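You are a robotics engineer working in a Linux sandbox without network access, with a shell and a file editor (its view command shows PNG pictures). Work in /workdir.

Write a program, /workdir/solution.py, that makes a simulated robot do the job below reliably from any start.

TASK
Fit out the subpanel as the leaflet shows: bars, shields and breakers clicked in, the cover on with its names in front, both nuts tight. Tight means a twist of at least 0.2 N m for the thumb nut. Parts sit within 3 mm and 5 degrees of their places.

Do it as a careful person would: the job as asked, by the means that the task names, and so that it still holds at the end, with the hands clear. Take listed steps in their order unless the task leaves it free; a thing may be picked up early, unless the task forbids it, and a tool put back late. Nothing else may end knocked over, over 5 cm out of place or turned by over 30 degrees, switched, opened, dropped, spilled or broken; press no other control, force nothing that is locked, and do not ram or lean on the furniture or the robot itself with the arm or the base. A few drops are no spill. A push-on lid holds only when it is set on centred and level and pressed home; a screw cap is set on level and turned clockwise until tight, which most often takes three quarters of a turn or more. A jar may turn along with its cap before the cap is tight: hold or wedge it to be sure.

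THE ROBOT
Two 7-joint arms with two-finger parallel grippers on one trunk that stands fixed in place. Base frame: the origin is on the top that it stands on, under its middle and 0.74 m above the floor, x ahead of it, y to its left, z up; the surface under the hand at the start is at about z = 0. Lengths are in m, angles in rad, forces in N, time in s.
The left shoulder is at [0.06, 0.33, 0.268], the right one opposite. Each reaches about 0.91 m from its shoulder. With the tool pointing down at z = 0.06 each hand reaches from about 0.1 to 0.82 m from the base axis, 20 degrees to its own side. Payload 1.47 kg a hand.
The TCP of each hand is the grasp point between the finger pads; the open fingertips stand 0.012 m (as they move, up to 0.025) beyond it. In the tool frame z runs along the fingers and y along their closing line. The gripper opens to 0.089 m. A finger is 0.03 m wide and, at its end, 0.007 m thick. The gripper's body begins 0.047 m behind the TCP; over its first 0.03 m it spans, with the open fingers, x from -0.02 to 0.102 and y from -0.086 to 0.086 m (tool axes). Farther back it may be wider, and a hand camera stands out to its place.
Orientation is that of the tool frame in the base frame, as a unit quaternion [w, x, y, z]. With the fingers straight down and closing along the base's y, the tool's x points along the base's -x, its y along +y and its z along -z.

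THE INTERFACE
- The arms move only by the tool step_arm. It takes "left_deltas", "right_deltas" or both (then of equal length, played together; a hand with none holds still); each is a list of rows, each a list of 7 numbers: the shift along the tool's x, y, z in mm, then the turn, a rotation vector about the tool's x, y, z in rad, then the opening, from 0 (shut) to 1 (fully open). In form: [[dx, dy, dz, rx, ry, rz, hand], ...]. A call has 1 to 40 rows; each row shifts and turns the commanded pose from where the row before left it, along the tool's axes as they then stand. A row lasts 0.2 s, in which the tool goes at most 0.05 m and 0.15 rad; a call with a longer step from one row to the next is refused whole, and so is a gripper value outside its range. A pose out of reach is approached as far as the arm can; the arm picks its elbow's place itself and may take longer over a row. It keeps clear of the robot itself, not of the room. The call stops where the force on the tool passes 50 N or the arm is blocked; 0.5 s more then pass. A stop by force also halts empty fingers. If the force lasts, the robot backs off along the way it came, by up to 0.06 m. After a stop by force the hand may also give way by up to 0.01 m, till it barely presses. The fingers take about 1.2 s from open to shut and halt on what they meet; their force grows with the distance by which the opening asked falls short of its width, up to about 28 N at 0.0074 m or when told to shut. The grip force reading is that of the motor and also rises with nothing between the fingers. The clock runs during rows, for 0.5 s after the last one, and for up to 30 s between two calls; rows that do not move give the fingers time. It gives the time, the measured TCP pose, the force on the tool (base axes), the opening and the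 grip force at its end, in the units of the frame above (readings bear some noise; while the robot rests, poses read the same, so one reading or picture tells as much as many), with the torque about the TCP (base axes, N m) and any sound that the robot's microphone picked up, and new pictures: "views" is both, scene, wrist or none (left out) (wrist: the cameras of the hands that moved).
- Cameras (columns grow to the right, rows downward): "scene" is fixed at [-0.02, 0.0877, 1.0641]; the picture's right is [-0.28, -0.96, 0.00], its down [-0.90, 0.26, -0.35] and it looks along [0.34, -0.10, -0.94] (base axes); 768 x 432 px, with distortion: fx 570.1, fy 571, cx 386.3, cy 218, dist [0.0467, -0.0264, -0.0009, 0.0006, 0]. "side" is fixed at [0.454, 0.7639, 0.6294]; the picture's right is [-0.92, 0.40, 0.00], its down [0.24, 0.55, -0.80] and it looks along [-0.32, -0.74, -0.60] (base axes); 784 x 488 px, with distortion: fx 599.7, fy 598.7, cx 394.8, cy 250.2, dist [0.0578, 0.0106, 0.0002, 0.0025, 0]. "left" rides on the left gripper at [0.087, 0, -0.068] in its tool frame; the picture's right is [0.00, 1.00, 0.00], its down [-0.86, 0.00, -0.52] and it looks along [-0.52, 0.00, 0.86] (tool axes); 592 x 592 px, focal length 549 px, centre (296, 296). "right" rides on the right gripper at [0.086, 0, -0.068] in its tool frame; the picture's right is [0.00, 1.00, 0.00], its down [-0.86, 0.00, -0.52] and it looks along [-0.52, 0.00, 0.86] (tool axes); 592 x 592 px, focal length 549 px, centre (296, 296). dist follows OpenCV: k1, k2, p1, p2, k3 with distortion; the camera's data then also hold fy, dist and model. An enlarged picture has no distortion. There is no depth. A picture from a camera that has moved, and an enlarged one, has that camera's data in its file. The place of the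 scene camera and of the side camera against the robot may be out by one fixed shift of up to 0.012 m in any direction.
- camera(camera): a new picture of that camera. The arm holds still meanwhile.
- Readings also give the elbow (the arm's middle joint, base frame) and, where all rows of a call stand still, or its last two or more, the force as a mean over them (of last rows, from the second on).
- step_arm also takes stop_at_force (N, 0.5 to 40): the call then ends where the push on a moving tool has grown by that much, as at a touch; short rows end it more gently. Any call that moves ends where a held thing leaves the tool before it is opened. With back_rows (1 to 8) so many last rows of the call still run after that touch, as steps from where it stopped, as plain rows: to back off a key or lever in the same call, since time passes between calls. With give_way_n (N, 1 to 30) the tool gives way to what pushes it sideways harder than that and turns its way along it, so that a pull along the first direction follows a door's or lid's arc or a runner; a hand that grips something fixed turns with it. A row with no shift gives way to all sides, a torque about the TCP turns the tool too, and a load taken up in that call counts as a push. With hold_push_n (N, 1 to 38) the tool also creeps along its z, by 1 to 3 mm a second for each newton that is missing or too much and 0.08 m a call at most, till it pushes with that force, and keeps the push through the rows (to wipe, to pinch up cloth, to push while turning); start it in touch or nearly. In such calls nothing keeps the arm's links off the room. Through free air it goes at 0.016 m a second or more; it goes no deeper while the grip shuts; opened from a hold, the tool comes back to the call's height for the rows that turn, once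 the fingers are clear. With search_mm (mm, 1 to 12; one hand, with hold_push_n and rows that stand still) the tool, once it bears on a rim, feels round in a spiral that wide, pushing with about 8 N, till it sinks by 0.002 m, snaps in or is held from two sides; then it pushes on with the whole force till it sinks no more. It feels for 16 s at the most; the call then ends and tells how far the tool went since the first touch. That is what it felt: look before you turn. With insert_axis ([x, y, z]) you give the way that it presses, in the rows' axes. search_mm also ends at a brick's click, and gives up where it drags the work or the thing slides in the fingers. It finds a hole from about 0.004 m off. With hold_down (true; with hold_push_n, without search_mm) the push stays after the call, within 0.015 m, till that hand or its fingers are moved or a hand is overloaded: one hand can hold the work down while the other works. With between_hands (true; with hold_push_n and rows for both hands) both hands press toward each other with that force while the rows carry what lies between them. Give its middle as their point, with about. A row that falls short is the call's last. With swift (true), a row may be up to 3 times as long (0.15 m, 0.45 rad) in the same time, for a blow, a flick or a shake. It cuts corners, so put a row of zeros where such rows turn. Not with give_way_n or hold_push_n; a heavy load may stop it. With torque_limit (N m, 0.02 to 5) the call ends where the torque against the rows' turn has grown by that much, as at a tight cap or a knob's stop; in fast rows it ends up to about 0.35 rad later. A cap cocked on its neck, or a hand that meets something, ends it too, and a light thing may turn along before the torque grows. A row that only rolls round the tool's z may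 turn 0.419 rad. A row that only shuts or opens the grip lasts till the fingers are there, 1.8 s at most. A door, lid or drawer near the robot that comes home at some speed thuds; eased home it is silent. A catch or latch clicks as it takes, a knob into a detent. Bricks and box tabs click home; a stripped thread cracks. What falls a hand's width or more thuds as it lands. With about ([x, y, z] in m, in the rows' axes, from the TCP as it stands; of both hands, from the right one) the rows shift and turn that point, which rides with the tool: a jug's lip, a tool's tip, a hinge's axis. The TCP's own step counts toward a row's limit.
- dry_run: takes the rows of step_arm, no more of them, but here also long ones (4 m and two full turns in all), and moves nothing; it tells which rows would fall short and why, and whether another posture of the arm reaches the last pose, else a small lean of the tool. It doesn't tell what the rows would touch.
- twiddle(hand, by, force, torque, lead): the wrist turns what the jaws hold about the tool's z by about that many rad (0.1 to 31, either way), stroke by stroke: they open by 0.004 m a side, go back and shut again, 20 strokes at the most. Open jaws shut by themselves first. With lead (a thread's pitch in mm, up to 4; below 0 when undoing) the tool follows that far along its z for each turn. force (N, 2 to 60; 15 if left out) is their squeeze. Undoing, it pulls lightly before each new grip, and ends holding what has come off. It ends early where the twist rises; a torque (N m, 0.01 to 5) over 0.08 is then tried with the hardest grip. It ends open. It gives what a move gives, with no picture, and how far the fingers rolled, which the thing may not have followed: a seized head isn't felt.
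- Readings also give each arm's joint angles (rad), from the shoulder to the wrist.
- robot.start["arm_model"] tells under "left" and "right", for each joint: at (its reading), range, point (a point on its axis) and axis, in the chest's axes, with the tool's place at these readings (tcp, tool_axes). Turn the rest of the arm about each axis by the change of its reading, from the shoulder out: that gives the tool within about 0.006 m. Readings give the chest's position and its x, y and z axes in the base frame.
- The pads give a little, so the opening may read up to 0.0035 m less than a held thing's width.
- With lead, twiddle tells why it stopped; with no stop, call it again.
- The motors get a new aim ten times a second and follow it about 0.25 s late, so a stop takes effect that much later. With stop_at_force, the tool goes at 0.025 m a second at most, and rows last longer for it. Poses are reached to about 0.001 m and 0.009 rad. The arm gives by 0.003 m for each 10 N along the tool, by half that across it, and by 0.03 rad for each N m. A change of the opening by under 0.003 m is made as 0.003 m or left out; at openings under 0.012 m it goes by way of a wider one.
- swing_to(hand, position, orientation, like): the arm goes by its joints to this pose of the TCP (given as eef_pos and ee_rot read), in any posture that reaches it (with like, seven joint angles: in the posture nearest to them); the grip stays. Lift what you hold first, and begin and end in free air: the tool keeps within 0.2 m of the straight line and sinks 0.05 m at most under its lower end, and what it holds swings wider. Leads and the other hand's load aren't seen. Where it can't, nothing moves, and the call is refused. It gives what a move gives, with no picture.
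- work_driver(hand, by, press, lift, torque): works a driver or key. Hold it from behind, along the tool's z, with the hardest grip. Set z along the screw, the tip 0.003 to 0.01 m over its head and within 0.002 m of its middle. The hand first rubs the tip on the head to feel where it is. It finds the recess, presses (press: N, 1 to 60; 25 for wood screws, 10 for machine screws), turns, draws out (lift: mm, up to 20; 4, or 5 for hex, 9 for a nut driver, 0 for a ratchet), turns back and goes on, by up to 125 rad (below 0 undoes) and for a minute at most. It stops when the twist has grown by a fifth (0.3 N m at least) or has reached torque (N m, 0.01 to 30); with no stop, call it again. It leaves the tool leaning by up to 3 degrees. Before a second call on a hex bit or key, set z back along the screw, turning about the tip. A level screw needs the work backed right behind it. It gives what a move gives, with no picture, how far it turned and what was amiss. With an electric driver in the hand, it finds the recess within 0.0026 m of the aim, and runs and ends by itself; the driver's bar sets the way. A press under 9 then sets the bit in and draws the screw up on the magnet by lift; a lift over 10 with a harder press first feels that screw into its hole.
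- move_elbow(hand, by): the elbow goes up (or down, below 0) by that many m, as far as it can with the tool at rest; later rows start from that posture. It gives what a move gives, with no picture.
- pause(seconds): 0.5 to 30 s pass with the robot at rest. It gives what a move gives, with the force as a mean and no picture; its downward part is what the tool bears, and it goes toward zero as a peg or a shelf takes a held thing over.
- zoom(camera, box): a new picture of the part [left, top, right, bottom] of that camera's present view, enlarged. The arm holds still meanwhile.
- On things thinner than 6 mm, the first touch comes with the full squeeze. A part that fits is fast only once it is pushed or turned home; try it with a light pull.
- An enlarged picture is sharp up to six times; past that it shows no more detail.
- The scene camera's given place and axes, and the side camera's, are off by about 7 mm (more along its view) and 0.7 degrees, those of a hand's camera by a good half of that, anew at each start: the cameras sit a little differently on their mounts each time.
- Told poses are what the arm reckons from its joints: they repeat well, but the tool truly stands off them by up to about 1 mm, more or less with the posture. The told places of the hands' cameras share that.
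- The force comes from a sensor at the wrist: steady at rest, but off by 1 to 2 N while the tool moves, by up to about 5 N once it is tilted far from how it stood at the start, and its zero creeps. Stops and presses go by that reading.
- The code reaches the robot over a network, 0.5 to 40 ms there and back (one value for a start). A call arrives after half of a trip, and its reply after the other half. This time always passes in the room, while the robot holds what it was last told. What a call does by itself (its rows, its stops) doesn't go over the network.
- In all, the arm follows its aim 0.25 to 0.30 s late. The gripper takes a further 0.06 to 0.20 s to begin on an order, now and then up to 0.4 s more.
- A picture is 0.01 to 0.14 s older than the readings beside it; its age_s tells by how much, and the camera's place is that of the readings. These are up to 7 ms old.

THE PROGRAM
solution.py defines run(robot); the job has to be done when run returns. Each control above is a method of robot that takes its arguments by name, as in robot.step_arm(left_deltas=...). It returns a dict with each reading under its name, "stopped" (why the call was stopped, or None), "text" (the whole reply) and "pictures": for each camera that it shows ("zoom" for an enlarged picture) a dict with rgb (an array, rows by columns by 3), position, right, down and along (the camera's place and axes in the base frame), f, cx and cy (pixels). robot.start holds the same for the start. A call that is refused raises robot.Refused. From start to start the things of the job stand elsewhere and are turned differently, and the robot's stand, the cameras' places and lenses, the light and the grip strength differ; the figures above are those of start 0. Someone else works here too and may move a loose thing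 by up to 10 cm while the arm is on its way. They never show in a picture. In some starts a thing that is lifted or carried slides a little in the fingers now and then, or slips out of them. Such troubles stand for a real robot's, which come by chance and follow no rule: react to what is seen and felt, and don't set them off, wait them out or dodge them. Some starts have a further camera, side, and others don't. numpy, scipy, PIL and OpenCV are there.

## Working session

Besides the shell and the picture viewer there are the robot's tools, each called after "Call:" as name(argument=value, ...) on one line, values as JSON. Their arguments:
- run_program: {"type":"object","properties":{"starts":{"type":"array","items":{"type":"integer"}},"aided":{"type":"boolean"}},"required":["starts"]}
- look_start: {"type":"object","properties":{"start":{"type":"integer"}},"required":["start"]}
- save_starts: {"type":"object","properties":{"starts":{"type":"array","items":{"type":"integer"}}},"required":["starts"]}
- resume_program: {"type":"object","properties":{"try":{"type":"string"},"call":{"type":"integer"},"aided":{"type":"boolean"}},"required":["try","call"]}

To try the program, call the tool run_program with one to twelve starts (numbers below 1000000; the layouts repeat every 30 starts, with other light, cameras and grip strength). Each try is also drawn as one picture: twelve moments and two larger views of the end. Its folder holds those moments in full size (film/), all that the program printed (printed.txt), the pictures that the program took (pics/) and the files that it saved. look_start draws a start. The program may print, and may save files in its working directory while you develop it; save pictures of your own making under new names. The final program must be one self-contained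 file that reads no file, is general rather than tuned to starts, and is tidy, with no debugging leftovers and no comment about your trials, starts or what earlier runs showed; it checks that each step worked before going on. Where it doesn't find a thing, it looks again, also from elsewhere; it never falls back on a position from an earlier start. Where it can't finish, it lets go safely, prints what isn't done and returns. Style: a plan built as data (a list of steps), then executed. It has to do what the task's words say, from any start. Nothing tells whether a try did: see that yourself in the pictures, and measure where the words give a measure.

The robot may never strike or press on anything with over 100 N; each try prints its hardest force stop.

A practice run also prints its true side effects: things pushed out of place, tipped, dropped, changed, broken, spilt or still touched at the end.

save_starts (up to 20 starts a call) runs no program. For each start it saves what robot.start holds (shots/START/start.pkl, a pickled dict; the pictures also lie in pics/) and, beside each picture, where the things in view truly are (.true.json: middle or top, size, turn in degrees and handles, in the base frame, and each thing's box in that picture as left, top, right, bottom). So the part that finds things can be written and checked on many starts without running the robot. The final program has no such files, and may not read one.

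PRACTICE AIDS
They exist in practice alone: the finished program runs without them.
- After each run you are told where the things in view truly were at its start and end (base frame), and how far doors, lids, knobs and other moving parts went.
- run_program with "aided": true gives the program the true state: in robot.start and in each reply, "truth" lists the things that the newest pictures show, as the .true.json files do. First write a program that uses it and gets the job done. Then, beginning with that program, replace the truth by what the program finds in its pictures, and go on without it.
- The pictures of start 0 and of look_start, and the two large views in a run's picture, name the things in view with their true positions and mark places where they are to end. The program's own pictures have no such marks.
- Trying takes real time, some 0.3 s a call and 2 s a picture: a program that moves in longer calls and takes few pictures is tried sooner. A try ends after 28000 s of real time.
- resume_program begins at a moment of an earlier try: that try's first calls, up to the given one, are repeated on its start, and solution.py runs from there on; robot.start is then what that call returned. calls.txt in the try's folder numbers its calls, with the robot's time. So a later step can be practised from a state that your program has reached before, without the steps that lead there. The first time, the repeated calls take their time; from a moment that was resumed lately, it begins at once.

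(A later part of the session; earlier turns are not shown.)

```bash
cd /workdir && sed -n 108,117p runs/037_start128/calls.txt | tr '\n' ';'; python3 - <<'EOF'
import cv2,numpy as np
f=['110_left','118_left','135_left']
ims=[cv2.resize(cv2.imread(f'runs/037_start128/pics/{n}.png'),(480,480),interpolation=cv2.INTER_AREA) for n in f]
cv2.imwrite('/tmp/m.png',np.hstack(ims))
EOF
echo; grep -h "heard" runs/033*/log.txt | head -3 | cut -c1-200; ls runs/037_start124/pics/*.png | sed 's/.*\///' | tail -16 | tr '\n' ' '; echo; sed -n 345,385p runs/037_start124/calls.txt | tr '\n' ';'
```

```text
108 224.8 s step_arm;109 226.2 s step_arm;110 228.0 s step_arm;111 229.0 s pause;112 229.1 s camera;113 230.2 s step_arm;114 233.8 s step_arm;115 237.3 s step_arm;116 239.1 s step_arm;117 240.9 s step_arm;
  #119 step_ r t289.4 p[276.7 -54.5  59. ] F[-2.0, -1.0, 13.7] M[-0.1, 0.29, 0.02] o8.1/27.8 q[ 0.85 -0.06  0.05  2.68  0.02  0.51  0.67] {'hold_push_n': 11.947428316821336} {'heard': 'snap'}
  #162 step_ l t372.2 p[380.7 -29.   64.4] F[0.2, 0.9, 12.6] M[0.08, 0.23, 0.0] o8.1/28.5 q[0.66 0.4  0.07 2.01 0.32 0.94 0.74] {'hold_push_n': 12.002971795499057} {'heard': 'snap'}
  #193 step_ r t428.8 p[278.9  70.3  65.7] F[-1.9, -2.7, 22.7] M[-0.22, 0.06, -0.01] o0.0/22.1 q[ 1.09  0.21 -0.02  2.3   0.01  0.62  0.05] {'hold_push_n': 20.42788643097097} {'heard': 'snap'}
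374_right.png 379_left.png 390_left.png 404_right.png 414_right.png 425_right.png 434_right.png 443_right.png 447_right.png 456_right.png 464_right.png 496_right.png 499_right.png 507_right.png 515_right.png 546_right.png 
345 657.3 s swing_to;346 658.4 s pause;347 658.4 s camera;348 659.8 s step_arm;349 663.4 s step_arm;350 666.9 s step_arm;351 668.7 s step_arm;352 670.4 s step_arm;353 672.2 s step_arm;354 673.2 s step_arm;355 675.3 s step_arm;356 678.2 s swing_to;357 680.2 s swing_to;358 681.6 s step_arm;359 684.2 s swing_to;360 685.2 s pause;361 685.3 s camera;362 687.5 s step_arm;363 690.5 s step_arm;364 692.4 s step_arm;365 694.2 s step_arm;366 695.5 s step_arm;367 699.3 s swing_to;368 700.3 s step_arm;369 701.3 s pause;370 701.3 s camera;371 702.7 s step_arm;372 706.3 s step_arm;373 707.8 s step_arm;374 710.2 s step_arm;375 712.0 s step_arm;376 712.9 s step_arm;377 714.3 s step_arm;378 716.0 s step_arm;379 718.3 s swing_to;380 719.3 s pause;381 719.4 s camera;382 720.4 s step_arm;383 723.2 s step_arm;384 724.5 s step_arm;385 726.3 s step_arm;
```

View /tmp/m.png

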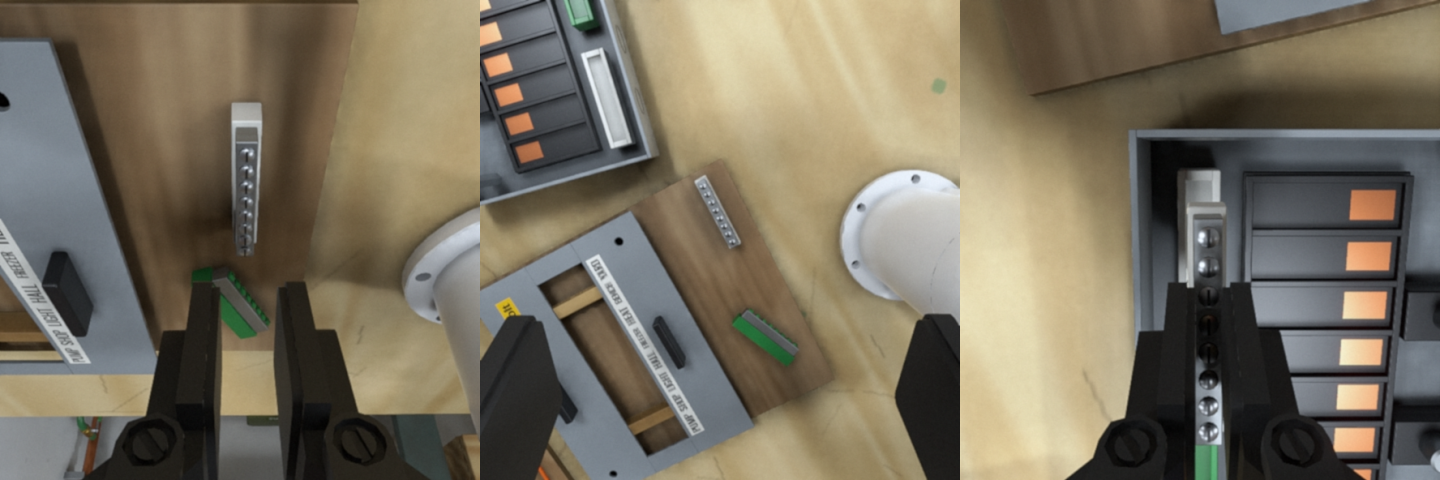

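Call:
run_program(starts=[139,140,141,143,144,145,147,148,500012,731405,90412,264330])

```text
start 139: the program ran to its end; ended at 1301 s after 616 calls; force stops 0; side effects: none; picture: runs/038_start139/film.png
truly, at the start (base frame, m): subpanel box middle [0.343, -0.012, 0.036], turned 8.0 degrees; panel cover middle [0.352, 0.259, 0.037], turned -91.0 degrees; neutral bar middle [0.189, 0.218, 0.015], turned 81.0 degrees; ground bar middle [0.208, 0.317, 0.02], turned -91.0 degrees; lug shield middle [0.229, -0.185, 0.019], turned -95.0 degrees; lug shield middle [0.236, -0.255, 0.019], turned 3.0 degrees; thirty amp breaker middle [0.418, -0.26, 0.039], turned -95.0 degrees; twenty amp breaker middle [0.301, -0.312, 0.039], turned -95.0 degrees; fifteen amp breaker middle [0.408, -0.383, 0.039], turned -95.0 degrees; fifteen amp breaker middle [0.311, -0.188, 0.039], turned -95.0 degrees; twenty amp breaker middle [0.423, -0.198, 0.039], turned -95.0 degrees; thirty amp breaker middle [0.306, -0.25, 0.039], turned -95.0 degrees; twenty amp breaker middle [0.413, -0.321, 0.039], turned -95.0 degrees; fifteen amp breaker middle [0.315, -0.378, 0.021], turned -176.0 degrees; thumb nut middle [0.231, -0.297, 0.017], turned -174.0 degrees; thumb nut middle [0.214, -0.364, 0.017], turned -95.0 degrees
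truly, at the end (base frame, m): subpanel box middle [0.343, -0.012, 0.036], turned 9.0 degrees; panel cover middle [0.344, -0.012, 0.068], turned 9.0 degrees; neutral bar middle [0.287, -0.082, 0.033], turned -172.0 degrees; ground bar middle [0.387, -0.067, 0.033], turned -171.0 degrees; lug shield middle [0.299, 0.042, 0.032], turned -96.0 degrees; lug shield middle [0.368, 0.052, 0.032], turned -104.0 degrees; thirty amp breaker middle [0.38, -0.006, 0.044], turned 9.0 degrees; twenty amp breaker middle [0.405, -0.003, 0.044], turned 8.0 degrees; fifteen amp breaker middle [0.33, -0.014, 0.044], turned 9.0 degrees; fifteen amp breaker middle [0.305, -0.018, 0.044], turned 8.0 degrees; twenty amp breaker middle [0.28, -0.022, 0.044], turned 8.0 degrees; thirty amp breaker middle [0.255, -0.026, 0.044], turned 8.0 degrees; twenty amp breaker middle [0.355, -0.01, 0.044], turned 8.0 degrees; fifteen amp breaker middle [0.431, 0.001, 0.044], turned 9.0 degrees; thumb nut middle [0.454, -0.06, 0.067], turned 118.0 degrees; thumb nut middle [0.231, 0.036, 0.067], turned -11.0 degrees
ground bar in the green socket: the ground bar is not in the fingers
30 A breaker in slot 6: the 30 A breaker is not in the fingers
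nut 1 tight: the thumb nut is not in the fingers
The subpanel is fitted out.

start 140: the program ran to its end; ended at 1032 s after 469 calls; force stops 0; side effects: none; picture: runs/038_start140/film.png
truly, at the start (base frame, m): subpanel box middle [0.343, 0.049, 0.036], turned 99.0 degrees; panel cover middle [0.351, 0.352, 0.037], turned -93.0 degrees; neutral bar middle [0.193, 0.298, 0.015], turned 178.0 degrees; ground bar middle [0.209, 0.413, 0.02], turned -93.0 degrees; lug shield middle [0.231, -0.15, 0.019], turned -93.0 degrees; lug shield middle [0.227, -0.21, 0.019], turned -93.0 degrees; thirty amp breaker middle [0.422, -0.221, 0.039], turned -93.0 degrees; twenty amp breaker middle [0.305, -0.276, 0.039], turned -93.0 degrees; fifteen amp breaker middle [0.414, -0.344, 0.039], turned -93.0 degrees; fifteen amp breaker middle [0.313, -0.152, 0.039], turned -93.0 degrees; twenty amp breaker middle [0.425, -0.159, 0.039], turned -93.0 degrees; thirty amp breaker middle [0.309, -0.214, 0.039], turned -93.0 degrees; twenty amp breaker middle [0.418, -0.282, 0.039], turned -93.0 degrees; fifteen amp breaker middle [0.311, -0.352, 0.021], turned -100.0 degrees; thumb nut middle [0.21, -0.268, 0.017], turned -93.0 degrees; thumb nut middle [0.22, -0.33, 0.017], turned -93.0 degrees
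truly, at the end (base frame, m): subpanel box middle [0.343, 0.049, 0.036], turned 99.0 degrees; panel cover middle [0.343, 0.047, 0.068], turned 99.0 degrees; neutral bar middle [0.413, -0.007, 0.033], turned 99.0 degrees; ground bar middle [0.397, 0.094, 0.033], turned 99.0 degrees; lug shield middle [0.289, 0.004, 0.032], turned -24.0 degrees; lug shield middle [0.278, 0.073, 0.032], turned -109.0 degrees; thirty amp breaker middle [0.357, -0.039, 0.044], turned 99.0 degrees; twenty amp breaker middle [0.34, 0.061, 0.044], turned 99.0 degrees; fifteen amp breaker middle [0.349, 0.011, 0.044], turned 99.0 degrees; fifteen amp breaker middle [0.345, 0.036, 0.044], turned 99.0 degrees; twenty amp breaker middle [0.332, 0.111, 0.044], turned 99.0 degrees; thirty amp breaker middle [0.336, 0.086, 0.044], turned 99.0 degrees; twenty amp breaker middle [0.353, -0.014, 0.044], turned 99.0 degrees; fifteen amp breaker middle [0.328, 0.136, 0.044], turned 99.0 degrees; thumb nut middle [0.296, -0.063, 0.067], turned -81.0 degrees; thumb nut middle [0.389, 0.161, 0.067], turned -152.0 degrees
The subpanel is fitted out.

start 141: the program ran to its end; ended at 1315 s after 628 calls; force stops 0; side effects: none; picture: runs/038_start141/film.png
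truly, at the start (base frame, m): subpanel box middle [0.33, 0.139, 0.036], turned -178.0 degrees; panel cover middle [0.342, 0.388, 0.037], turned -85.0 degrees; neutral bar middle [0.203, 0.32, 0.02], turned -85.0 degrees; ground bar middle [0.193, 0.429, 0.02], turned -85.0 degrees; lug shield middle [0.207, -0.106, 0.019], turned -87.0 degrees; lug shield middle [0.21, -0.166, 0.019], turned -87.0 degrees; thirty amp breaker middle [0.404, -0.155, 0.039], turned -87.0 degrees; twenty amp breaker middle [0.295, -0.223, 0.039], turned -87.0 degrees; fifteen amp breaker middle [0.402, -0.294, 0.021], turned -122.0 degrees; fifteen amp breaker middle [0.289, -0.099, 0.039], turned -87.0 degrees; twenty amp breaker middle [0.401, -0.093, 0.039], turned -87.0 degrees; thirty amp breaker middle [0.292, -0.161, 0.039], turned -87.0 degrees; twenty amp breaker middle [0.408, -0.217, 0.039], turned -87.0 degrees; fifteen amp breaker middle [0.298, -0.285, 0.039], turned -87.0 degrees; thumb nut middle [0.213, -0.226, 0.017], turned -87.0 degrees; thumb nut middle [0.216, -0.286, 0.017], turned -87.0 degrees
truly, at the end (base frame, m): subpanel box middle [0.33, 0.139, 0.036], turned -178.0 degrees; panel cover middle [0.331, 0.138, 0.068], turned -178.0 degrees; neutral bar middle [0.394, 0.202, 0.033], turned -178.0 degrees; ground bar middle [0.292, 0.199, 0.033], turned -178.0 degrees; lug shield middle [0.297, 0.078, 0.032], turned -54.0 degrees; lug shield middle [0.367, 0.08, 0.032], turned -76.0 degrees; thirty amp breaker middle [0.292, 0.138, 0.044], turned -178.0 degrees; twenty amp breaker middle [0.317, 0.139, 0.044], turned -178.0 degrees; fifteen amp breaker middle [0.241, 0.136, 0.044], turned -178.0 degrees; fifteen amp breaker middle [0.368, 0.14, 0.044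], turned -178.0 degrees; twenty amp breaker middle [0.393, 0.141, 0.044], turned -178.0 degrees; thirty amp breaker middle [0.419, 0.142, 0.044], turned -178.0 degrees; twenty amp breaker middle [0.266, 0.137, 0.044], turned -178.0 degrees; fifteen amp breaker middle [0.342, 0.14, 0.044], turned -178.0 degrees; thumb nut middle [0.435, 0.079, 0.067], turned -47.0 degrees; thumb nut middle [0.225, 0.199, 0.067], turned -131.0 degrees
shield on lug 1: the lug shield is not in the fingers
20 A breaker in slot 2: the 20 A breaker is not in the fingers
20 A breaker in slot 2: the 20 A breaker is not in the fingers
15 A breaker in slot 4: the 15 A breaker is not in the fingers
30 A breaker in slot 6: the 30 A breaker is not in the fingers
30 A breaker in slot 6: the 30 A breaker is not in the fingers
The subpanel is fitted out.

start 143: the program ran to its end; ended at 1082 s after 510 calls; force stops 0; side effects: none; picture: runs/038_start143/film.png
truly, at the start (base frame, m): subpanel box middle [0.315, 0.02, 0.036], turned -83.0 degrees; panel cover middle [0.356, 0.308, 0.037], turned -87.0 degrees; neutral bar middle [0.195, 0.252, 0.015], turned 47.0 degrees; ground bar middle [0.208, 0.355, 0.02], turned -87.0 degrees; lug shield middle [0.212, -0.207, 0.019], turned -86.0 degrees; lug shield middle [0.216, -0.267, 0.019], turned -86.0 degrees; thirty amp breaker middle [0.411, -0.253, 0.039], turned -86.0 degrees; twenty amp breaker middle [0.302, -0.322, 0.039], turned -86.0 degrees; fifteen amp breaker middle [0.419, -0.377, 0.039], turned -86.0 degrees; fifteen amp breaker middle [0.294, -0.199, 0.039], turned -86.0 degrees; twenty amp breaker middle [0.406, -0.191, 0.039], turned -86.0 degrees; thirty amp breaker middle [0.298, -0.261,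 0.039], turned -86.0 degrees; twenty amp breaker middle [0.415, -0.315, 0.039], turned -86.0 degrees; fifteen amp breaker middle [0.306, -0.384, 0.039], turned -86.0 degrees; thumb nut middle [0.22, -0.327, 0.017], turned -86.0 degrees; thumb nut middle [0.226, -0.404, 0.017], turned 5.0 degrees
truly, at the end (base frame, m): subpanel box middle [0.314, 0.02, 0.036], turned -83.0 degrees; panel cover middle [0.315, 0.021, 0.068], turned -84.0 degrees; neutral bar middle [0.246, 0.079, 0.033], turned -84.0 degrees; ground bar middle [0.258, -0.023, 0.033], turned 97.0 degrees; lug shield middle [0.37, 0.062, 0.032], turned -118.0 degrees; lug shield middle [0.378, -0.008, 0.032], turned -94.0 degrees; thirty amp breaker middle [0.319, -0.018, 0.044], turned -83.0 degrees; twenty amp breaker middle [0.322, -0.043, 0.044], turned -83.0 degrees; fifteen amp breaker middle [0.325, -0.068, 0.044], turned -83.0 degrees; fifteen amp breaker middle [0.31, 0.058, 0.044], turned -84.0 degrees; twenty amp breaker middle [0.307, 0.083, 0.044], turned -83.0 degrees; thirty amp breaker middle [0.304, 0.108, 0.044], turned -84.0 degrees; twenty amp breaker middle [0.316, 0.007, 0.044], turned -83.0 degrees; fifteen amp breaker middle [0.313, 0.033, 0.044], turned -83.0 degrees; thumb nut middle [0.263, -0.09, 0.067], turned -107.0 degrees; thumb nut middle [0.366, 0.13, 0.067], turned 58.0 degrees
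The subpanel is fitted out.

start 144: the program ran to its end; ended at 1148 s after 540 calls; force stops 0; side effects: none; picture: runs/038_start144/film.png
truly, at the start (base frame, m): subpanel box middle [0.314, 0.026, 0.036], turned -86.0 degrees; panel cover middle [0.343, 0.296, 0.037], turned -90.0 degrees; neutral bar middle [0.198, 0.242, 0.02], turned -90.0 degrees; ground bar middle [0.192, 0.366, 0.015], turned 50.0 degrees; lug shield middle [0.218, -0.215, 0.019], turned -86.0 degrees; lug shield middle [0.23, -0.29, 0.019], turned 171.0 degrees; thirty amp breaker middle [0.417, -0.26, 0.039], turned -86.0 degrees; twenty amp breaker middle [0.308, -0.33, 0.039], turned -86.0 degrees; fifteen amp breaker middle [0.425, -0.384, 0.039], turned -86.0 degrees; fifteen amp breaker middle [0.292, -0.216, 0.021], turned -82.0 degrees; twenty amp breaker middle [0.412, -0.198, 0.039], turned -86.0 degrees; thirty amp breaker middle [0.304, -0.268, 0.039], turned -86.0 degrees; twenty amp breaker middle [0.421, -0.322, 0.039], turned -86.0 degrees; fifteen amp breaker middle [0.33, -0.4, 0.021], turned -55.0 degrees; thumb nut middle [0.222, -0.344, 0.017], turned -108.0 degrees; thumb nut middle [0.231, -0.394, 0.017], turned -86.0 degrees
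truly, at the end (base frame, m): subpanel box middle [0.314, 0.026, 0.036], turned -86.0 degrees; panel cover middle [0.314, 0.026, 0.068], turned -86.0 degrees; neutral bar middle [0.248, 0.087, 0.033], turned -86.0 degrees; ground bar middle [0.256, -0.015, 0.033], turned -86.0 degrees; lug shield middle [0.371, 0.065, 0.032], turned 80.0 degrees; lug shield middle [0.376, -0.005, 0.032], turned 167.0 degrees; thirty amp breaker middle [0.317, -0.012, 0.044], turned -86.0 degrees; twenty amp breaker middle [0.315, 0.013, 0.044], turned -86.0 degrees; fifteen amp breaker middle [0.321, -0.063, 0.044], turned -86.0 degrees; fifteen amp breaker middle [0.311, 0.064, 0.044], turned -86.0 degrees; twenty amp breaker middle [0.309, 0.089, 0.044], turned -86.0 degrees; thirty amp breaker middle [0.307, 0.114, 0.044], turned -86.0 degrees; twenty amp breaker middle [0.319, -0.038, 0.044], turned -86.0 degrees; fifteen amp breaker middle [0.313, 0.038, 0.044], turned -86.0 degrees; thumb nut middle [0.258, -0.082, 0.067], turned -40.0 degrees; thumb nut middle [0.37, 0.133, 0.067], turned -30.0 degrees
ground bar in the green socket: the ground bar lies another way
The subpanel is fitted out.

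start 145: the program ran to its end; ended at 1005 s after 476 calls; force stops 0; side effects: none; picture: runs/038_start145/film.png
truly, at the start (base frame, m): subpanel box middle [0.324, 0.014, 0.036], turned 18.0 degrees; panel cover middle [0.361, 0.288, 0.037], turned -90.0 degrees; neutral bar middle [0.216, 0.233, 0.02], turned -90.0 degrees; ground bar middle [0.203, 0.323, 0.015], turned -55.0 degrees; lug shield middle [0.206, -0.191, 0.019], turned -10.0 degrees; lug shield middle [0.207, -0.257, 0.019], turned -31.0 degrees; thirty amp breaker middle [0.416, -0.253, 0.039], turned -92.0 degrees; twenty amp breaker middle [0.301, -0.31, 0.039], turned -92.0 degrees; fifteen amp breaker middle [0.411, -0.376, 0.039], turned -92.0 degrees; fifteen amp breaker middle [0.306, -0.186, 0.039], turned -92.0 degrees; twenty amp breaker middle [0.419, -0.191, 0.039], turned -92.0 degrees; thirty amp breaker middle [0.303, -0.248, 0.039], turned -92.0 degrees; twenty amp breaker middle [0.413, -0.314, 0.039], turned -92.0 degrees; fifteen amp breaker middle [0.298, -0.371, 0.039], turned -92.0 degrees; thumb nut middle [0.219, -0.305, 0.017], turned -92.0 degrees; thumb nut middle [0.216, -0.365, 0.017], turned -92.0 degrees
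truly, at the end (base frame, m): subpanel box middle [0.324, 0.014, 0.036], turned 18.0 degrees; panel cover middle [0.324, 0.014, 0.068], turned 18.0 degrees; neutral bar middle [0.28, -0.064, 0.033], turned 17.0 degrees; ground bar middle [0.377, -0.033, 0.033], turned 18.0 degrees; lug shield middle [0.272, 0.06, 0.032], turned 47.0 degrees; lug shield middle [0.339, 0.082, 0.032], turned -175.0 degrees; thirty amp breaker middle [0.36, 0.026, 0.044], turned 18.0 degrees; twenty amp breaker middle [0.384, 0.033, 0.044], turned 17.0 degrees; fifteen amp breaker middle [0.409, 0.041, 0.044], turned 18.0 degrees; fifteen amp breaker middle [0.288, 0.002, 0.044], turned 18.0 degrees; twenty amp breaker middle [0.264, -0.005, 0.044], turned 17.0 degrees; thirty amp breaker middle [0.239, -0.013, 0.044], turned 18.0 degrees; twenty amp breaker middle [0.336, 0.018, 0.044], turned 18.0 degrees; fifteen amp breaker middle [0.312, 0.01, 0.044], turned 18.0 degrees; thumb nut middle [0.442, -0.016, 0.067], turned -42.0 degrees; thumb nut middle [0.206, 0.043, 0.067], turned -59.0 degrees
nut 1 tight: the thumb nut is not in the fingers
The subpanel is fitted out.

start 147: the program ran to its end; ended at 1126 s after 521 calls; force stops 0; side effects: none; picture: runs/038_start147/film.png
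truly, at the start (base frame, m): subpanel box middle [0.315, 0.111, 0.036], turned 26.0 degrees; panel cover middle [0.326, 0.406, 0.037], turned -87.0 degrees; neutral bar middle [0.184, 0.344, 0.02], turned -87.0 degrees; ground bar middle [0.185, 0.472, 0.015], turned 143.0 degrees; lug shield middle [0.199, -0.094, 0.019], turned -86.0 degrees; lug shield middle [0.207, -0.163, 0.019], turned -80.0 degrees; thirty amp breaker middle [0.398, -0.139, 0.039], turned -86.0 degrees; twenty amp breaker middle [0.29, -0.209, 0.039], turned -86.0 degrees; fifteen amp breaker middle [0.407, -0.262, 0.039], turned -86.0 degrees; fifteen amp breaker middle [0.281, -0.085, 0.039], turned -86.0 degrees; twenty amp breaker middle [0.393, -0.077, 0.039], turned -86.0 degrees; thirty amp breaker middle [0.285, -0.147, 0.039], turned -86.0 degrees; twenty amp breaker middle [0.402, -0.2, 0.039], turned -86.0 degrees; fifteen amp breaker middle [0.294, -0.27, 0.039], turned -86.0 degrees; thumb nut middle [0.208, -0.213, 0.017], turned -86.0 degrees; thumb nut middle [0.212, -0.273, 0.017], turned -86.0 degrees
truly, at the end (base frame, m): subpanel box middle [0.315, 0.111, 0.036], turned 26.0 degrees; panel cover middle [0.316, 0.111, 0.068], turned 26.0 degrees; neutral bar middle [0.282, 0.027, 0.033], turned 26.0 degrees; ground bar middle [0.374, 0.072, 0.033], turned -154.0 degrees; lug shield middle [0.32, 0.18, 0.032], turned -73.0 degrees; lug shield middle [0.257, 0.149, 0.032], turned -46.0 degrees; thirty amp breaker middle [0.349, 0.127, 0.044], turned 26.0 degrees; twenty amp breaker middle [0.258, 0.083, 0.044], turned 26.0 degrees; fifteen amp breaker middle [0.395, 0.15, 0.044], turned 26.0 degrees; fifteen amp breaker middle [0.303, 0.105, 0.044], turned 26.0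 degrees; twenty amp breaker middle [0.372, 0.139, 0.044], turned 26.0 degrees; thirty amp breaker middle [0.235, 0.071, 0.044], turned 26.0 degrees; twenty amp breaker middle [0.326, 0.116, 0.044], turned 26.0 degrees; fifteen amp breaker middle [0.281, 0.094, 0.044], turned 26.0 degrees; thumb nut middle [0.194, 0.123, 0.067], turned -106.0 degrees; thumb nut middle [0.435, 0.099, 0.067], turned -40.0 degrees
nut 1 tight: the thumb nut is not in the fingers
The subpanel is fitted out.

start 148: the program ran to its end; ended at 1064 s after 497 calls; force stops 0; side effects: none; picture: runs/038_start148/film.png
truly, at the start (base frame, m): subpanel box middle [0.294, -0.083, 0.036], turned -90.0 degrees; panel cover middle [0.364, 0.208, 0.037], turned -87.0 degrees; neutral bar middle [0.222, 0.145, 0.02], turned -87.0 degrees; ground bar middle [0.227, 0.238, 0.015], turned 51.0 degrees; lug shield middle [0.221, -0.312, 0.019], turned -92.0 degrees; lug shield middle [0.219, -0.372, 0.019], turned -92.0 degrees; thirty amp breaker middle [0.414, -0.377, 0.039], turned -92.0 degrees; twenty amp breaker middle [0.3, -0.436, 0.039], turned -92.0 degrees; fifteen amp breaker middle [0.411, -0.501, 0.039], turned -92.0 degrees; fifteen amp breaker middle [0.303, -0.312, 0.039], turned -92.0 degrees; twenty amp breaker middle [0.441, -0.295, 0.021], turned -156.0 degrees; thirty amp breaker middle [0.301, -0.374, 0.039], turned -92.0 degrees; twenty amp breaker middle [0.412, -0.439, 0.039], turned -92.0 degrees; fifteen amp breaker middle [0.307, -0.501, 0.021], turned 70.0 degrees; thumb nut middle [0.218, -0.432, 0.017], turned -92.0 degrees; thumb nut middle [0.216, -0.492, 0.017], turned -92.0 degrees
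truly, at the end (base frame, m): subpanel box middle [0.293, -0.083, 0.036], turned -90.0 degrees; panel cover middle [0.293, -0.082, 0.068], turned -91.0 degrees; neutral bar middle [0.232, -0.016, 0.033], turned -90.0 degrees; ground bar middle [0.232, -0.118, 0.033], turned -90.0 degrees; lug shield middle [0.353, -0.048, 0.032], turned 69.0 degrees; lug shield middle [0.353, -0.118, 0.032], turned 105.0 degrees; thirty amp breaker middle [0.294, 0.006, 0.044], turned -90.0 degrees; twenty amp breaker middle [0.293, -0.096, 0.044], turned -90.0 degrees; fifteen amp breaker middle [0.293, -0.07, 0.044], turned -90.0 degrees; fifteen amp breaker middle [0.293, -0.045, 0.044], turned -90.0 degrees; twenty amp breaker middle [0.292, -0.146, 0.044], turned -90.0 degrees; thirty amp breaker middle [0.293, -0.121, 0.044], turned -90.0 degrees; twenty amp breaker middle [0.293, -0.019, 0.044], turned -90.0 degrees; fifteen amp breaker middle [0.292, -0.172, 0.044], turned -90.0 degrees; thumb nut middle [0.228, -0.185, 0.067], turned 7.0 degrees; thumb nut middle [0.358, 0.02, 0.067], turned -16.0 degrees
The subpanel is fitted out.

start 500012: the program ran to its end; ended at 1257 s after 589 calls; force stops 0; side effects: none; picture: runs/038_start500012/film.png
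truly, at the start (base frame, m): subpanel box middle [0.356, 0.123, 0.036], turned 87.0 degrees; panel cover middle [0.343, 0.417, 0.037], turned -84.0 degrees; neutral bar middle [0.204, 0.348, 0.02], turned -84.0 degrees; ground bar middle [0.192, 0.446, 0.015], turned 83.0 degrees; lug shield middle [0.216, -0.077, 0.019], turned -93.0 degrees; lug shield middle [0.194, -0.124, 0.019], turned -149.0 degrees; thirty amp breaker middle [0.407, -0.148, 0.039], turned -93.0 degrees; twenty amp breaker middle [0.291, -0.203, 0.039], turned -93.0 degrees; fifteen amp breaker middle [0.393, -0.268, 0.021], turned 97.0 degrees; fifteen amp breaker middle [0.28, -0.091, 0.021], turned 78.0 degrees; twenty amp breaker middle [0.407, -0.071, 0.021], turned -95.0 degrees; thirty amp breaker middle [0.295, -0.141, 0.039], turned -93.0 degrees; twenty amp breaker middle [0.404, -0.21, 0.039], turned -93.0 degrees; fifteen amp breaker middle [0.287, -0.265, 0.039], turned -93.0 degrees; thumb nut middle [0.209, -0.197, 0.017], turned -93.0 degrees; thumb nut middle [0.188, -0.262, 0.017], turned -98.0 degrees
truly, at the end (base frame, m): subpanel box middle [0.356, 0.123, 0.036], turned 86.0 degrees; panel cover middle [0.356, 0.122, 0.068], turned 86.0 degrees; neutral bar middle [0.412, 0.054, 0.033], turned 87.0 degrees; ground bar middle [0.419, 0.156, 0.033], turned -93.0 degrees; lug shield middle [0.298, 0.162, 0.032], turned -84.0 degrees; lug shield middle [0.293, 0.092, 0.032], turned -89.0 degrees; thirty amp breaker middle [0.35, 0.035, 0.044], turned 86.0 degrees; twenty amp breaker middle [0.352, 0.06, 0.044], turned 86.0 degrees; fifteen amp breaker middle [0.361, 0.212, 0.044], turned 86.0 degrees; fifteen amp breaker middle [0.355, 0.111, 0.044], turned 86.0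 degrees; twenty amp breaker middle [0.359, 0.187, 0.044], turned 87.0 degrees; thirty amp breaker middle [0.358, 0.161, 0.044], turned 86.0 degrees; twenty amp breaker middle [0.356, 0.136, 0.044], turned 86.0 degrees; fifteen amp breaker middle [0.353, 0.085, 0.044], turned 86.0 degrees; thumb nut middle [0.285, 0.025, 0.067], turned -133.0 degrees; thumb nut middle [0.426, 0.222, 0.067], turned 106.0 degrees
20 A breaker in slot 7: the 20 A breaker is not in the fingers
15 A breaker in slot 8: the 15 A breaker lies another way
nut 2 tight: the right hand fell short
The subpanel is fitted out.

start 731405: the program ran to its end; ended at 1168 s after 545 calls; force stops 0; side effects: none; picture: runs/038_start731405/film.png
truly, at the start (base frame, m): subpanel box middle [0.269, 0.042, 0.036], turned 167.0 degrees; panel cover middle [0.338, 0.306, 0.037], turned -89.0 degrees; neutral bar middle [0.194, 0.248, 0.02], turned -89.0 degrees; ground bar middle [0.203, 0.372, 0.015], turned 119.0 degrees; lug shield middle [0.219, -0.188, 0.019], turned -87.0 degrees; lug shield middle [0.207, -0.238, 0.019], turned -137.0 degrees; thirty amp breaker middle [0.406, -0.239, 0.021], turned 84.0 degrees; twenty amp breaker middle [0.307, -0.305, 0.039], turned -87.0 degrees; fifteen amp breaker middle [0.436, -0.36, 0.021], turned 51.0 degrees; fifteen amp breaker middle [0.3, -0.181, 0.039], turned -87.0 degrees; twenty amp breaker middle [0.413, -0.175, 0.039], turned -87.0 degrees; thirty amp breaker middle [0.304, -0.243, 0.039], turned -87.0 degrees; twenty amp breaker middle [0.42, -0.299, 0.039], turned -87.0 degrees; fifteen amp breaker middle [0.303, -0.379, 0.021], turned -95.0 degrees; thumb nut middle [0.225, -0.308, 0.017], turned -87.0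 degrees; thumb nut middle [0.228, -0.368, 0.017], turned -87.0 degrees
truly, at the end (base frame, m): subpanel box middle [0.269, 0.042, 0.036], turned 167.0 degrees; panel cover middle [0.27, 0.042, 0.068], turned 166.0 degrees; neutral bar middle [0.347, 0.086, 0.033], turned 167.0 degrees; ground bar middle [0.248, 0.109, 0.033], turned 167.0 degrees; lug shield middle [0.29, -0.025, 0.032], turned -116.0 degrees; lug shield middle [0.221, -0.009, 0.032], turned -118.0 degrees; thirty amp breaker middle [0.232, 0.05, 0.044], turned 167.0 degrees; twenty amp breaker middle [0.257, 0.045, 0.044], turned 167.0 degrees; fifteen amp breaker middle [0.183, 0.062, 0.044], turned 167.0 degrees; fifteen amp breaker middle [0.306, 0.033, 0.044], turned 167.0 degrees; twenty amp breaker middle [0.331, 0.027, 0.044], turned 167.0 degrees; thirty amp breaker middle [0.356, 0.021, 0.044], turned 167.0 degrees; twenty amp breaker middle [0.207, 0.056, 0.044], turned 167.0 degrees; fifteen amp breaker middle [0.282, 0.039, 0.044], turned 167.0 degrees; thumb nut middle [0.184, 0.128, 0.067], turned -65.0 degrees; thumb nut middle [0.355, -0.044, 0.067], turned -59.0 degrees
The subpanel is fitted out.

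start 90412: the program ran to its end; ended at 1169 s after 544 calls; force stops 0; side effects: none; picture: runs/038_start90412/film.png
truly, at the start (base frame, m): subpanel box middle [0.279, -0.03, 0.036], turned -177.0 degrees; panel cover middle [0.352, 0.311, 0.037], turned -79.0 degrees; neutral bar middle [0.219, 0.231, 0.02], turned -79.0 degrees; ground bar middle [0.208, 0.321, 0.015], turned -156.0 degrees; lug shield middle [0.226, -0.203, 0.019], turned -90.0 degrees; lug shield middle [0.225, -0.263, 0.019], turned -90.0 degrees; thirty amp breaker middle [0.42, -0.263, 0.039], turned -90.0 degrees; twenty amp breaker middle [0.307, -0.324, 0.039], turned -90.0 degrees; fifteen amp breaker middle [0.42, -0.387, 0.039], turned -90.0 degrees; fifteen amp breaker middle [0.308, -0.2, 0.039], turned -90.0 degrees; twenty amp breaker middle [0.421, -0.201, 0.039], turned -90.0 degrees; thirty amp breaker middle [0.307, -0.262, 0.039], turned -90.0 degrees; twenty amp breaker middle [0.427, -0.336, 0.021], turned 87.0 degrees; fifteen amp breaker middle [0.322, -0.369, 0.021], turned -80.0 degrees; thumb nut middle [0.217, -0.337, 0.017], turned -61.0 degrees; thumb nut middle [0.225, -0.383, 0.017], turned -90.0 degrees
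truly, at the end (base frame, m): subpanel box middle [0.279, -0.032, 0.036], turned -178.0 degrees; panel cover middle [0.279, -0.032, 0.068], turned -178.0 degrees; neutral bar middle [0.343, 0.031, 0.033], turned 1.0 degrees; ground bar middle [0.241, 0.028, 0.033], turned 2.0 degrees; lug shield middle [0.316, -0.091, 0.032], turned -56.0 degrees; lug shield middle [0.246, -0.093, 0.032], turned -40.0 degrees; thirty amp breaker middle [0.241, -0.033, 0.044], turned -178.0 degrees; twenty amp breaker middle [0.266, -0.033, 0.044], turned -178.0 degrees; fifteen amp breaker middle [0.291, -0.032, 0.044], turned -178.0 degrees; fifteen amp breaker middle [0.317, -0.031, 0.044], turned -178.0 degrees; twenty amp breaker middle [0.342, -0.03, 0.044], turned -178.0 degrees; thirty amp breaker middle [0.368, -0.029, 0.044], turned -178.0 degrees; twenty amp breaker middle [0.215, -0.034, 0.044], turned -178.0 degrees; fifteen amp breaker middle [0.19, -0.035, 0.044], turned -178.0 degrees; thumb nut middle [0.384, -0.093, 0.067], turned -27.0 degrees; thumb nut middle [0.174, 0.028, 0.067], turned -3.0 degrees
20 A breaker in slot 7: the 20 A breaker is not in the fingers
15 A breaker in slot 8: the 15 A breaker lies another way
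The subpanel is fitted out.

start 264330: the program ran to its end; ended at 1183 s after 545 calls; force stops 0; side effects: none; picture: runs/038_start264330/film.png
truly, at the start (base frame, m): subpanel box middle [0.326, 0.021, 0.036], turned 13.0 degrees; panel cover middle [0.345, 0.278, 0.037], turned -93.0 degrees; neutral bar middle [0.187, 0.237, 0.015], turned 97.0 degrees; ground bar middle [0.204, 0.342, 0.02], turned -93.0 degrees; lug shield middle [0.198, -0.187, 0.019], turned -90.0 degrees; lug shield middle [0.198, -0.247, 0.019], turned -90.0 degrees; thirty amp breaker middle [0.393, -0.245, 0.039], turned -90.0 degrees; twenty amp breaker middle [0.281, -0.307, 0.039], turned -90.0 degrees; fifteen amp breaker middle [0.382, -0.373, 0.021], turned 101.0 degrees; fifteen amp breaker middle [0.28, -0.183, 0.039], turned -90.0 degrees; twenty amp breaker middle [0.38, -0.172, 0.021], turned 76.0 degrees; thirty amp breaker middle [0.28, -0.245, 0.039], turned -90.0 degrees; twenty amp breaker middle [0.394, -0.307, 0.039], turned -90.0 degrees; fifteen amp breaker middle [0.281, -0.369, 0.039], turned -90.0 degrees; thumb nut middle [0.199, -0.307, 0.017], turned -90.0 degrees; thumb nut middle [0.199, -0.367, 0.017], turned -90.0 degrees
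truly, at the end (base frame, m): subpanel box middle [0.326, 0.02, 0.036], turned 13.0 degrees; panel cover middle [0.327, 0.02, 0.068], turned 13.0 degrees; neutral bar middle [0.276, -0.054, 0.033], turned -167.0 degrees; ground bar middle [0.375, -0.031, 0.033], turned 13.0 degrees; lug shield middle [0.279, 0.071, 0.032], turned -36.0 degrees; lug shield middle [0.347, 0.087, 0.032], turned 116.0 degrees; thirty amp breaker middle [0.363, 0.029, 0.044], turned 13.0 degrees; twenty amp breaker middle [0.339, 0.023, 0.044], turned 13.0 degrees; fifteen amp breaker middle [0.413, 0.04, 0.044], turned 13.0 degrees; fifteen amp breaker middle [0.289, 0.012, 0.044], turned 13.0 degrees; twenty amp breaker middle [0.388, 0.035, 0.044], turned 13.0 degrees; thirty amp breaker middle [0.24, 0.0, 0.044], turned 12.0 degrees; twenty amp breaker middle [0.264, 0.006, 0.044], turned 13.0 degrees; fifteen amp breaker middle [0.314, 0.018, 0.044], turned 13.0 degrees; thumb nut middle [0.507, -0.196, 0.008], turned 63.0 degrees; thumb nut middle [0.211, 0.06, 0.067], turned -85.0 degrees
nut 2 tight: the thumb nut is not in the fingers
nut 2 tight: no finger reaches the thumb nut
nut 2 tight: no finger reaches the thumb nut
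nut 2 tight: no finger reaches the thumb nut
nut 2 tight: no finger reaches the thumb nut
nut 2 tight: no finger reaches the thumb nut
nut 2 tight: no finger reaches the thumb nut
nut 2 tight: no finger reaches the thumb nut
Stopping: nut 2 tight failed 8 times.
Not done: nut 2 tight
```

```bash
cd /workdir; ls runs/038_start264330; ls runs/038_start264330/pics | tail -20; cat runs/038_start264330/printed.txt; wc -l src/*.py solution.py; cmp solution.py dev/candidate1.py && echo same
```

```text
calls.txt
film
film.png
pics
printed.txt
solution.py
563_right.json
563_right.png
567_right.json
567_right.png
570_right.json
570_right.png
573_right.json
573_right.png
576_right.json
576_right.png
579_right.json
579_right.png
582_right.json
582_right.png
585_right.json
585_right.png
588_right.json
588_right.png
591_right.json
591_right.png
nut 2 tight: the thumb nut is not in the fingers
nut 2 tight: no finger reaches the thumb nut
nut 2 tight: no finger reaches the thumb nut
nut 2 tight: no finger reaches the thumb nut
nut 2 tight: no finger reaches the thumb nut
nut 2 tight: no finger reaches the thumb nut
nut 2 tight: no finger reaches the thumb nut
nut 2 tight: no finger reaches the thumb nut
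Stopping: nut 2 tight failed 8 times.
Not done: nut 2 tight
    98 src/a_geometry.py
   213 src/b_shapes.py
   295 src/c_vision.py
   317 src/c_vision2.py
   200 src/d_motion.py
   204 src/e_bench.py
   488 src/f_skills.py
   250 src/g_job.py
  2065 solution.py
  4130 total
same
```

```bash
cd /workdir; cat src/e_bench.py
```

```text
# ---------------------------------------------------------------- the bench

GAP, STANDOFF = 7.0, 70.0
POSSIBLE, LIKELY, SURE = 0.35, 0.58, 0.75
APPROACH = [shift(z=-back) for back in (0, 20, 45, STANDOFF)]
SHOULDER_SHAPE = Shape([disc(240, -50, 60, "white")], 7.0)
# Behind the table stand a wall, with fittings that jut out over it, and shelves.
BACK_FENCE = lattice(590, range(-900, 900, 20), range(170, 700, 20))


class Thing:
    """A thing on the bench; the pose of a lost one is where it was last known to be.

    While it is over its seat, it may fall into that, where it hardly stands out.
    """

    def __init__(self, kind, pose, lost=False):
        self.kind, self.pose, self.lost = kind, pose, lost
        self.seat, self.drags = None, 0

    @property
    def shape(self):
        return self.kind.shape

    @property
    def points(self):
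        return apply(self.pose, self.shape.skin)

    @property
    def middle(self):
        return apply(self.pose, self.shape.middle)

    def attach(self, part, seat):
        """Makes a fitted part one with this thing."""
        prisms = self.shape.prisms + [prism.moved(seat) for prism in part.shape.prisms]
        self.kind = self.kind._replace(shape=Shape(prisms, self.shape.spacing))


def hand_height(tools, opening):
    """The height of the hand's lowest point at one or more tool poses."""
    return (tools[..., 2, :3] @ hand_shape(round(opening)).skin.T).min(-1) + tools[..., 2, 3]


def hand_clearance(tool, opening, points, floor=-np.inf):
    """The room round the hand; the farther from the fingertips, the more is kept in reserve."""
    hand = hand_shape(round(opening))
    near, distances = hand.near(tool, points, 25)
    heights = hand.skin @ tool[2, :3] + tool[2, 3] - floor
    behind = np.minimum(np.r_[near[:, 2], hand.skin[:, 2]], 0)
    return min((np.r_[distances, heights] + 0.06 * behind).min(), 25)


def crowding(tool, width, points, floor=-np.inf, ways=APPROACH):
    """The cost of the room to grip or let go at a tool pose and to move these ways from it."""
    room = hand_clearance(tool, width, points, floor)
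    for way in ways:
        if room > 0.7:
            room = min(room, hand_clearance(tool @ way, width + GAP * (width > 0), points, floor))
    return 2 / room if room > 0.7 else np.inf


def easiest(arm, tools, width, points, floor, ways=APPROACH):
    """The cost and the index of the best of some tool poses; the cost is infinite if none does."""
    tools = np.array(tools)
    chosen, best = np.flatnonzero(tools[:, 2, 2] < -0.3), (np.inf, 0)
    if len(chosen):
        stops = tools[chosen], tools[chosen] @ ways[-1], shift(z=STANDOFF) @ tools[chosen]
        strains = arm.chain.solve(np.concatenate(stops))[1].reshape(len(stops), -1).max(0)
        other_shoulder = arm.chain.shoulder[:2] * (1, -1)
        strains += 3 * ramp(norm(tools[chosen, :2, 3] - other_shoulder, axis=1), 220, 140)
        for setback in arm.setbacks:
            strains += 1.5 * (np.abs((tools[chosen] - setback) @ (100, 100, 100, 1)).max(1) < 30)
        for strain, i in sorted(zip(strains, chosen)):
            if strain + 0.3 < best[0]:
                best = min(best, (strain + crowding(tools[i], width, points, floor, ways), i))
    return best


class Bench:
    """Where everything is, as far as it is known."""

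    def __init__(self, arms):
        self.arms, self.things, self.views = arms, [], []
        posts = [disc(110, 0, 40, "black"), disc(70, 0, 600, "black"),
                 block(120, 60, 0, 130, "black", 50)]
        for arm in arms:
            x, y, height = arm.chain.shoulder
            posts += [disc(148, 0, 45, "white", x, y), disc(136, 45, 90, "white", x, y),
                      disc(120, 90, height + 60, "white", x, y)]
        self.posts = Shape(posts, 5.0), np.eye(4)
        self.fixtures = np.vstack([self.posts[0].skin, BACK_FENCE])

    def all(self, kind):
        return [thing for thing in self.things if thing.kind.name == kind.name]

    @property
    def box(self):
        return self.all(BOX)[0]

    @property
    def lost(self):
        return [thing for thing in self.things if thing.lost]

    def other(self, arm):
        return self.arms[arm is self.arms[0]]

    def held(self, thing):
        return any(arm.load is thing for arm in self.arms)

    def note(self, thing, pose):
        """Notes where a thing was seen, and so how it sits in a hand that holds it."""
        thing.pose = pose
        for arm in self.arms:
            if arm.load is thing:
                arm.grip = arm.grip._replace(tool=inverse(pose) @ arm.pose)

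    def solids(self, *without):
        return [(thing.shape, thing.pose) for thing in self.things
                if not thing.lost and thing not in without]

    def points(self, arm, *without):
        """Points on all that an arm has to keep clear of, but for the other hand."""
        return np.vstack([self.fixtures, SHOULDER_SHAPE.skin + self.other(arm).chain.shoulder]
                         + [apply(pose, shape.skin) for shape, pose in self.solids(*without)])

    def best_tool(self, arm, thing, grip, pose, ways=APPROACH):
        """The cost and the tool pose of the easiest way to hold a thing at a pose with a grip."""
        tools = [pose @ twin @ grip.tool for twin in thing.kind.twins]
        if min(tool[2, 2] for tool in tools) > -0.3:
            return np.inf, None
        floor = min(apply(pose, thing.shape.skin)[:, 2].min(), BOARD)
        cost, index = easiest(arm, tools, grip.width, self.points(arm, thing), floor, ways)
        return cost, tools[index]

    def open_grips(self, arm, thing):
        """The spare grips that have the most room on a thing as it lies."""
        points = self.points(arm, thing)
        points = points[norm(points - thing.middle, axis=1) < 200]
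        floor, own, found = min(thing.points[:, 2].min(), BOARD), thing.points, []
        for grip in spare_grips(thing.kind):
            tools = [thing.pose @ twin @ grip.tool for twin in thing.kind.twins]
            tools = [tool for tool in tools if tool[2, 2] < -0.5]
            if tools and hand_clearance(tools[0], grip.width + GAP, own) > 0:
                cost = min(crowding(tool, grip.width, points, floor) for tool in tools)
                found.append((cost + grip.penalty + 2 * tools[0][2, 2], grip))
        return [grip for cost, grip in sorted(found, key=first)[:40] if np.isfinite(cost)]

    def in_box(self, thing):
        place = apply(inverse(self.box.pose), thing.middle)
        return (np.abs(place[:2]) < BOX_SHAPE.high[:2] + 5).all()

    def room_along(self, arm, tools, points):
        """The least room round the hand and its load at each of these tool poses."""
        floor = 100 if self.lost else BOARD
        for tool in tools:
            room = hand_clearance(tool, arm.opening, points, floor)
            if arm.load:
                pose = tool @ inverse(arm.grip.tool)
                room = min(arm.load.shape.near(pose, points, 25)[1].min(initial=room),
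                           apply(pose, arm.load.shape.skin)[:, 2].min() - floor)
            yield room

    def sighting(self, views, kind, spot=None):
        """The best match in some views for a thing of this kind that is not a known one."""
        best = Sighting(0.0, None)
        for seen in sightings(views, kind, [*self.solids(), self.posts], spot):
            best = max(best, seen, key=first)
            if best.certainty > SURE:
                break
        return best

    def verify(self, views):
        """Counts things as lost that are missing from the views."""
        for thing in self.things:
            screens = [*self.solids(thing), self.posts]
            if (not thing.lost and not self.held(thing) and thing.kind is not LEAFLET
                    and min(view.shows(thing.shape, thing.pose, screens) for view in views) > 0.6):
                match = examine(views, thing.kind, thing.pose, slack(1, 1, 0.2, 1), screens)
                thing.lost = not present(match) or thing is self.box and match.support < 0.6

    def free_spots(self, arm, thing):
        """Places on bare, even wood with room for a thing, the handiest first."""
        spots = lattice(range(180, 500, 20), range(-660, 660, 20), 0)
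        room = cKDTree(self.points(arm, thing)[:, :2]).query(spots[:, :2])[0] - thing.shape.radius
        reach = norm((spots - arm.chain.shoulder)[:, :2], axis=1)
        costs = (norm(spots - thing.middle, axis=1) + 600 * ramp(room, 110, 15)
                 + 300 * ramp(reach, 280, 220))
        patch = lattice(*[np.linspace(-1, 1, 15)] * 2, 0)
        patch = patch[norm(patch, axis=1) < 1] * (thing.shape.radius + 8)
        given = []
        for i in np.argsort(costs):
            if room[i] < 15 or not 220 < reach[i] < 640 or any(norm(spots[i] - old) < 50
                                                               for old in given):
                continue
            for view in self.views:
                if view.sees(spots[i] + patch).all():
                    pixels = view.project(spots[i] + patch)
                    dim, bright = np.percentile(view.sample("value", pixels), (3, 97))
                    if dim > 0.8 * bright and view.sample("foreign", pixels).mean() < 0.15:
                        given.append(spots[i])
                        yield spots[i]
                        break
```

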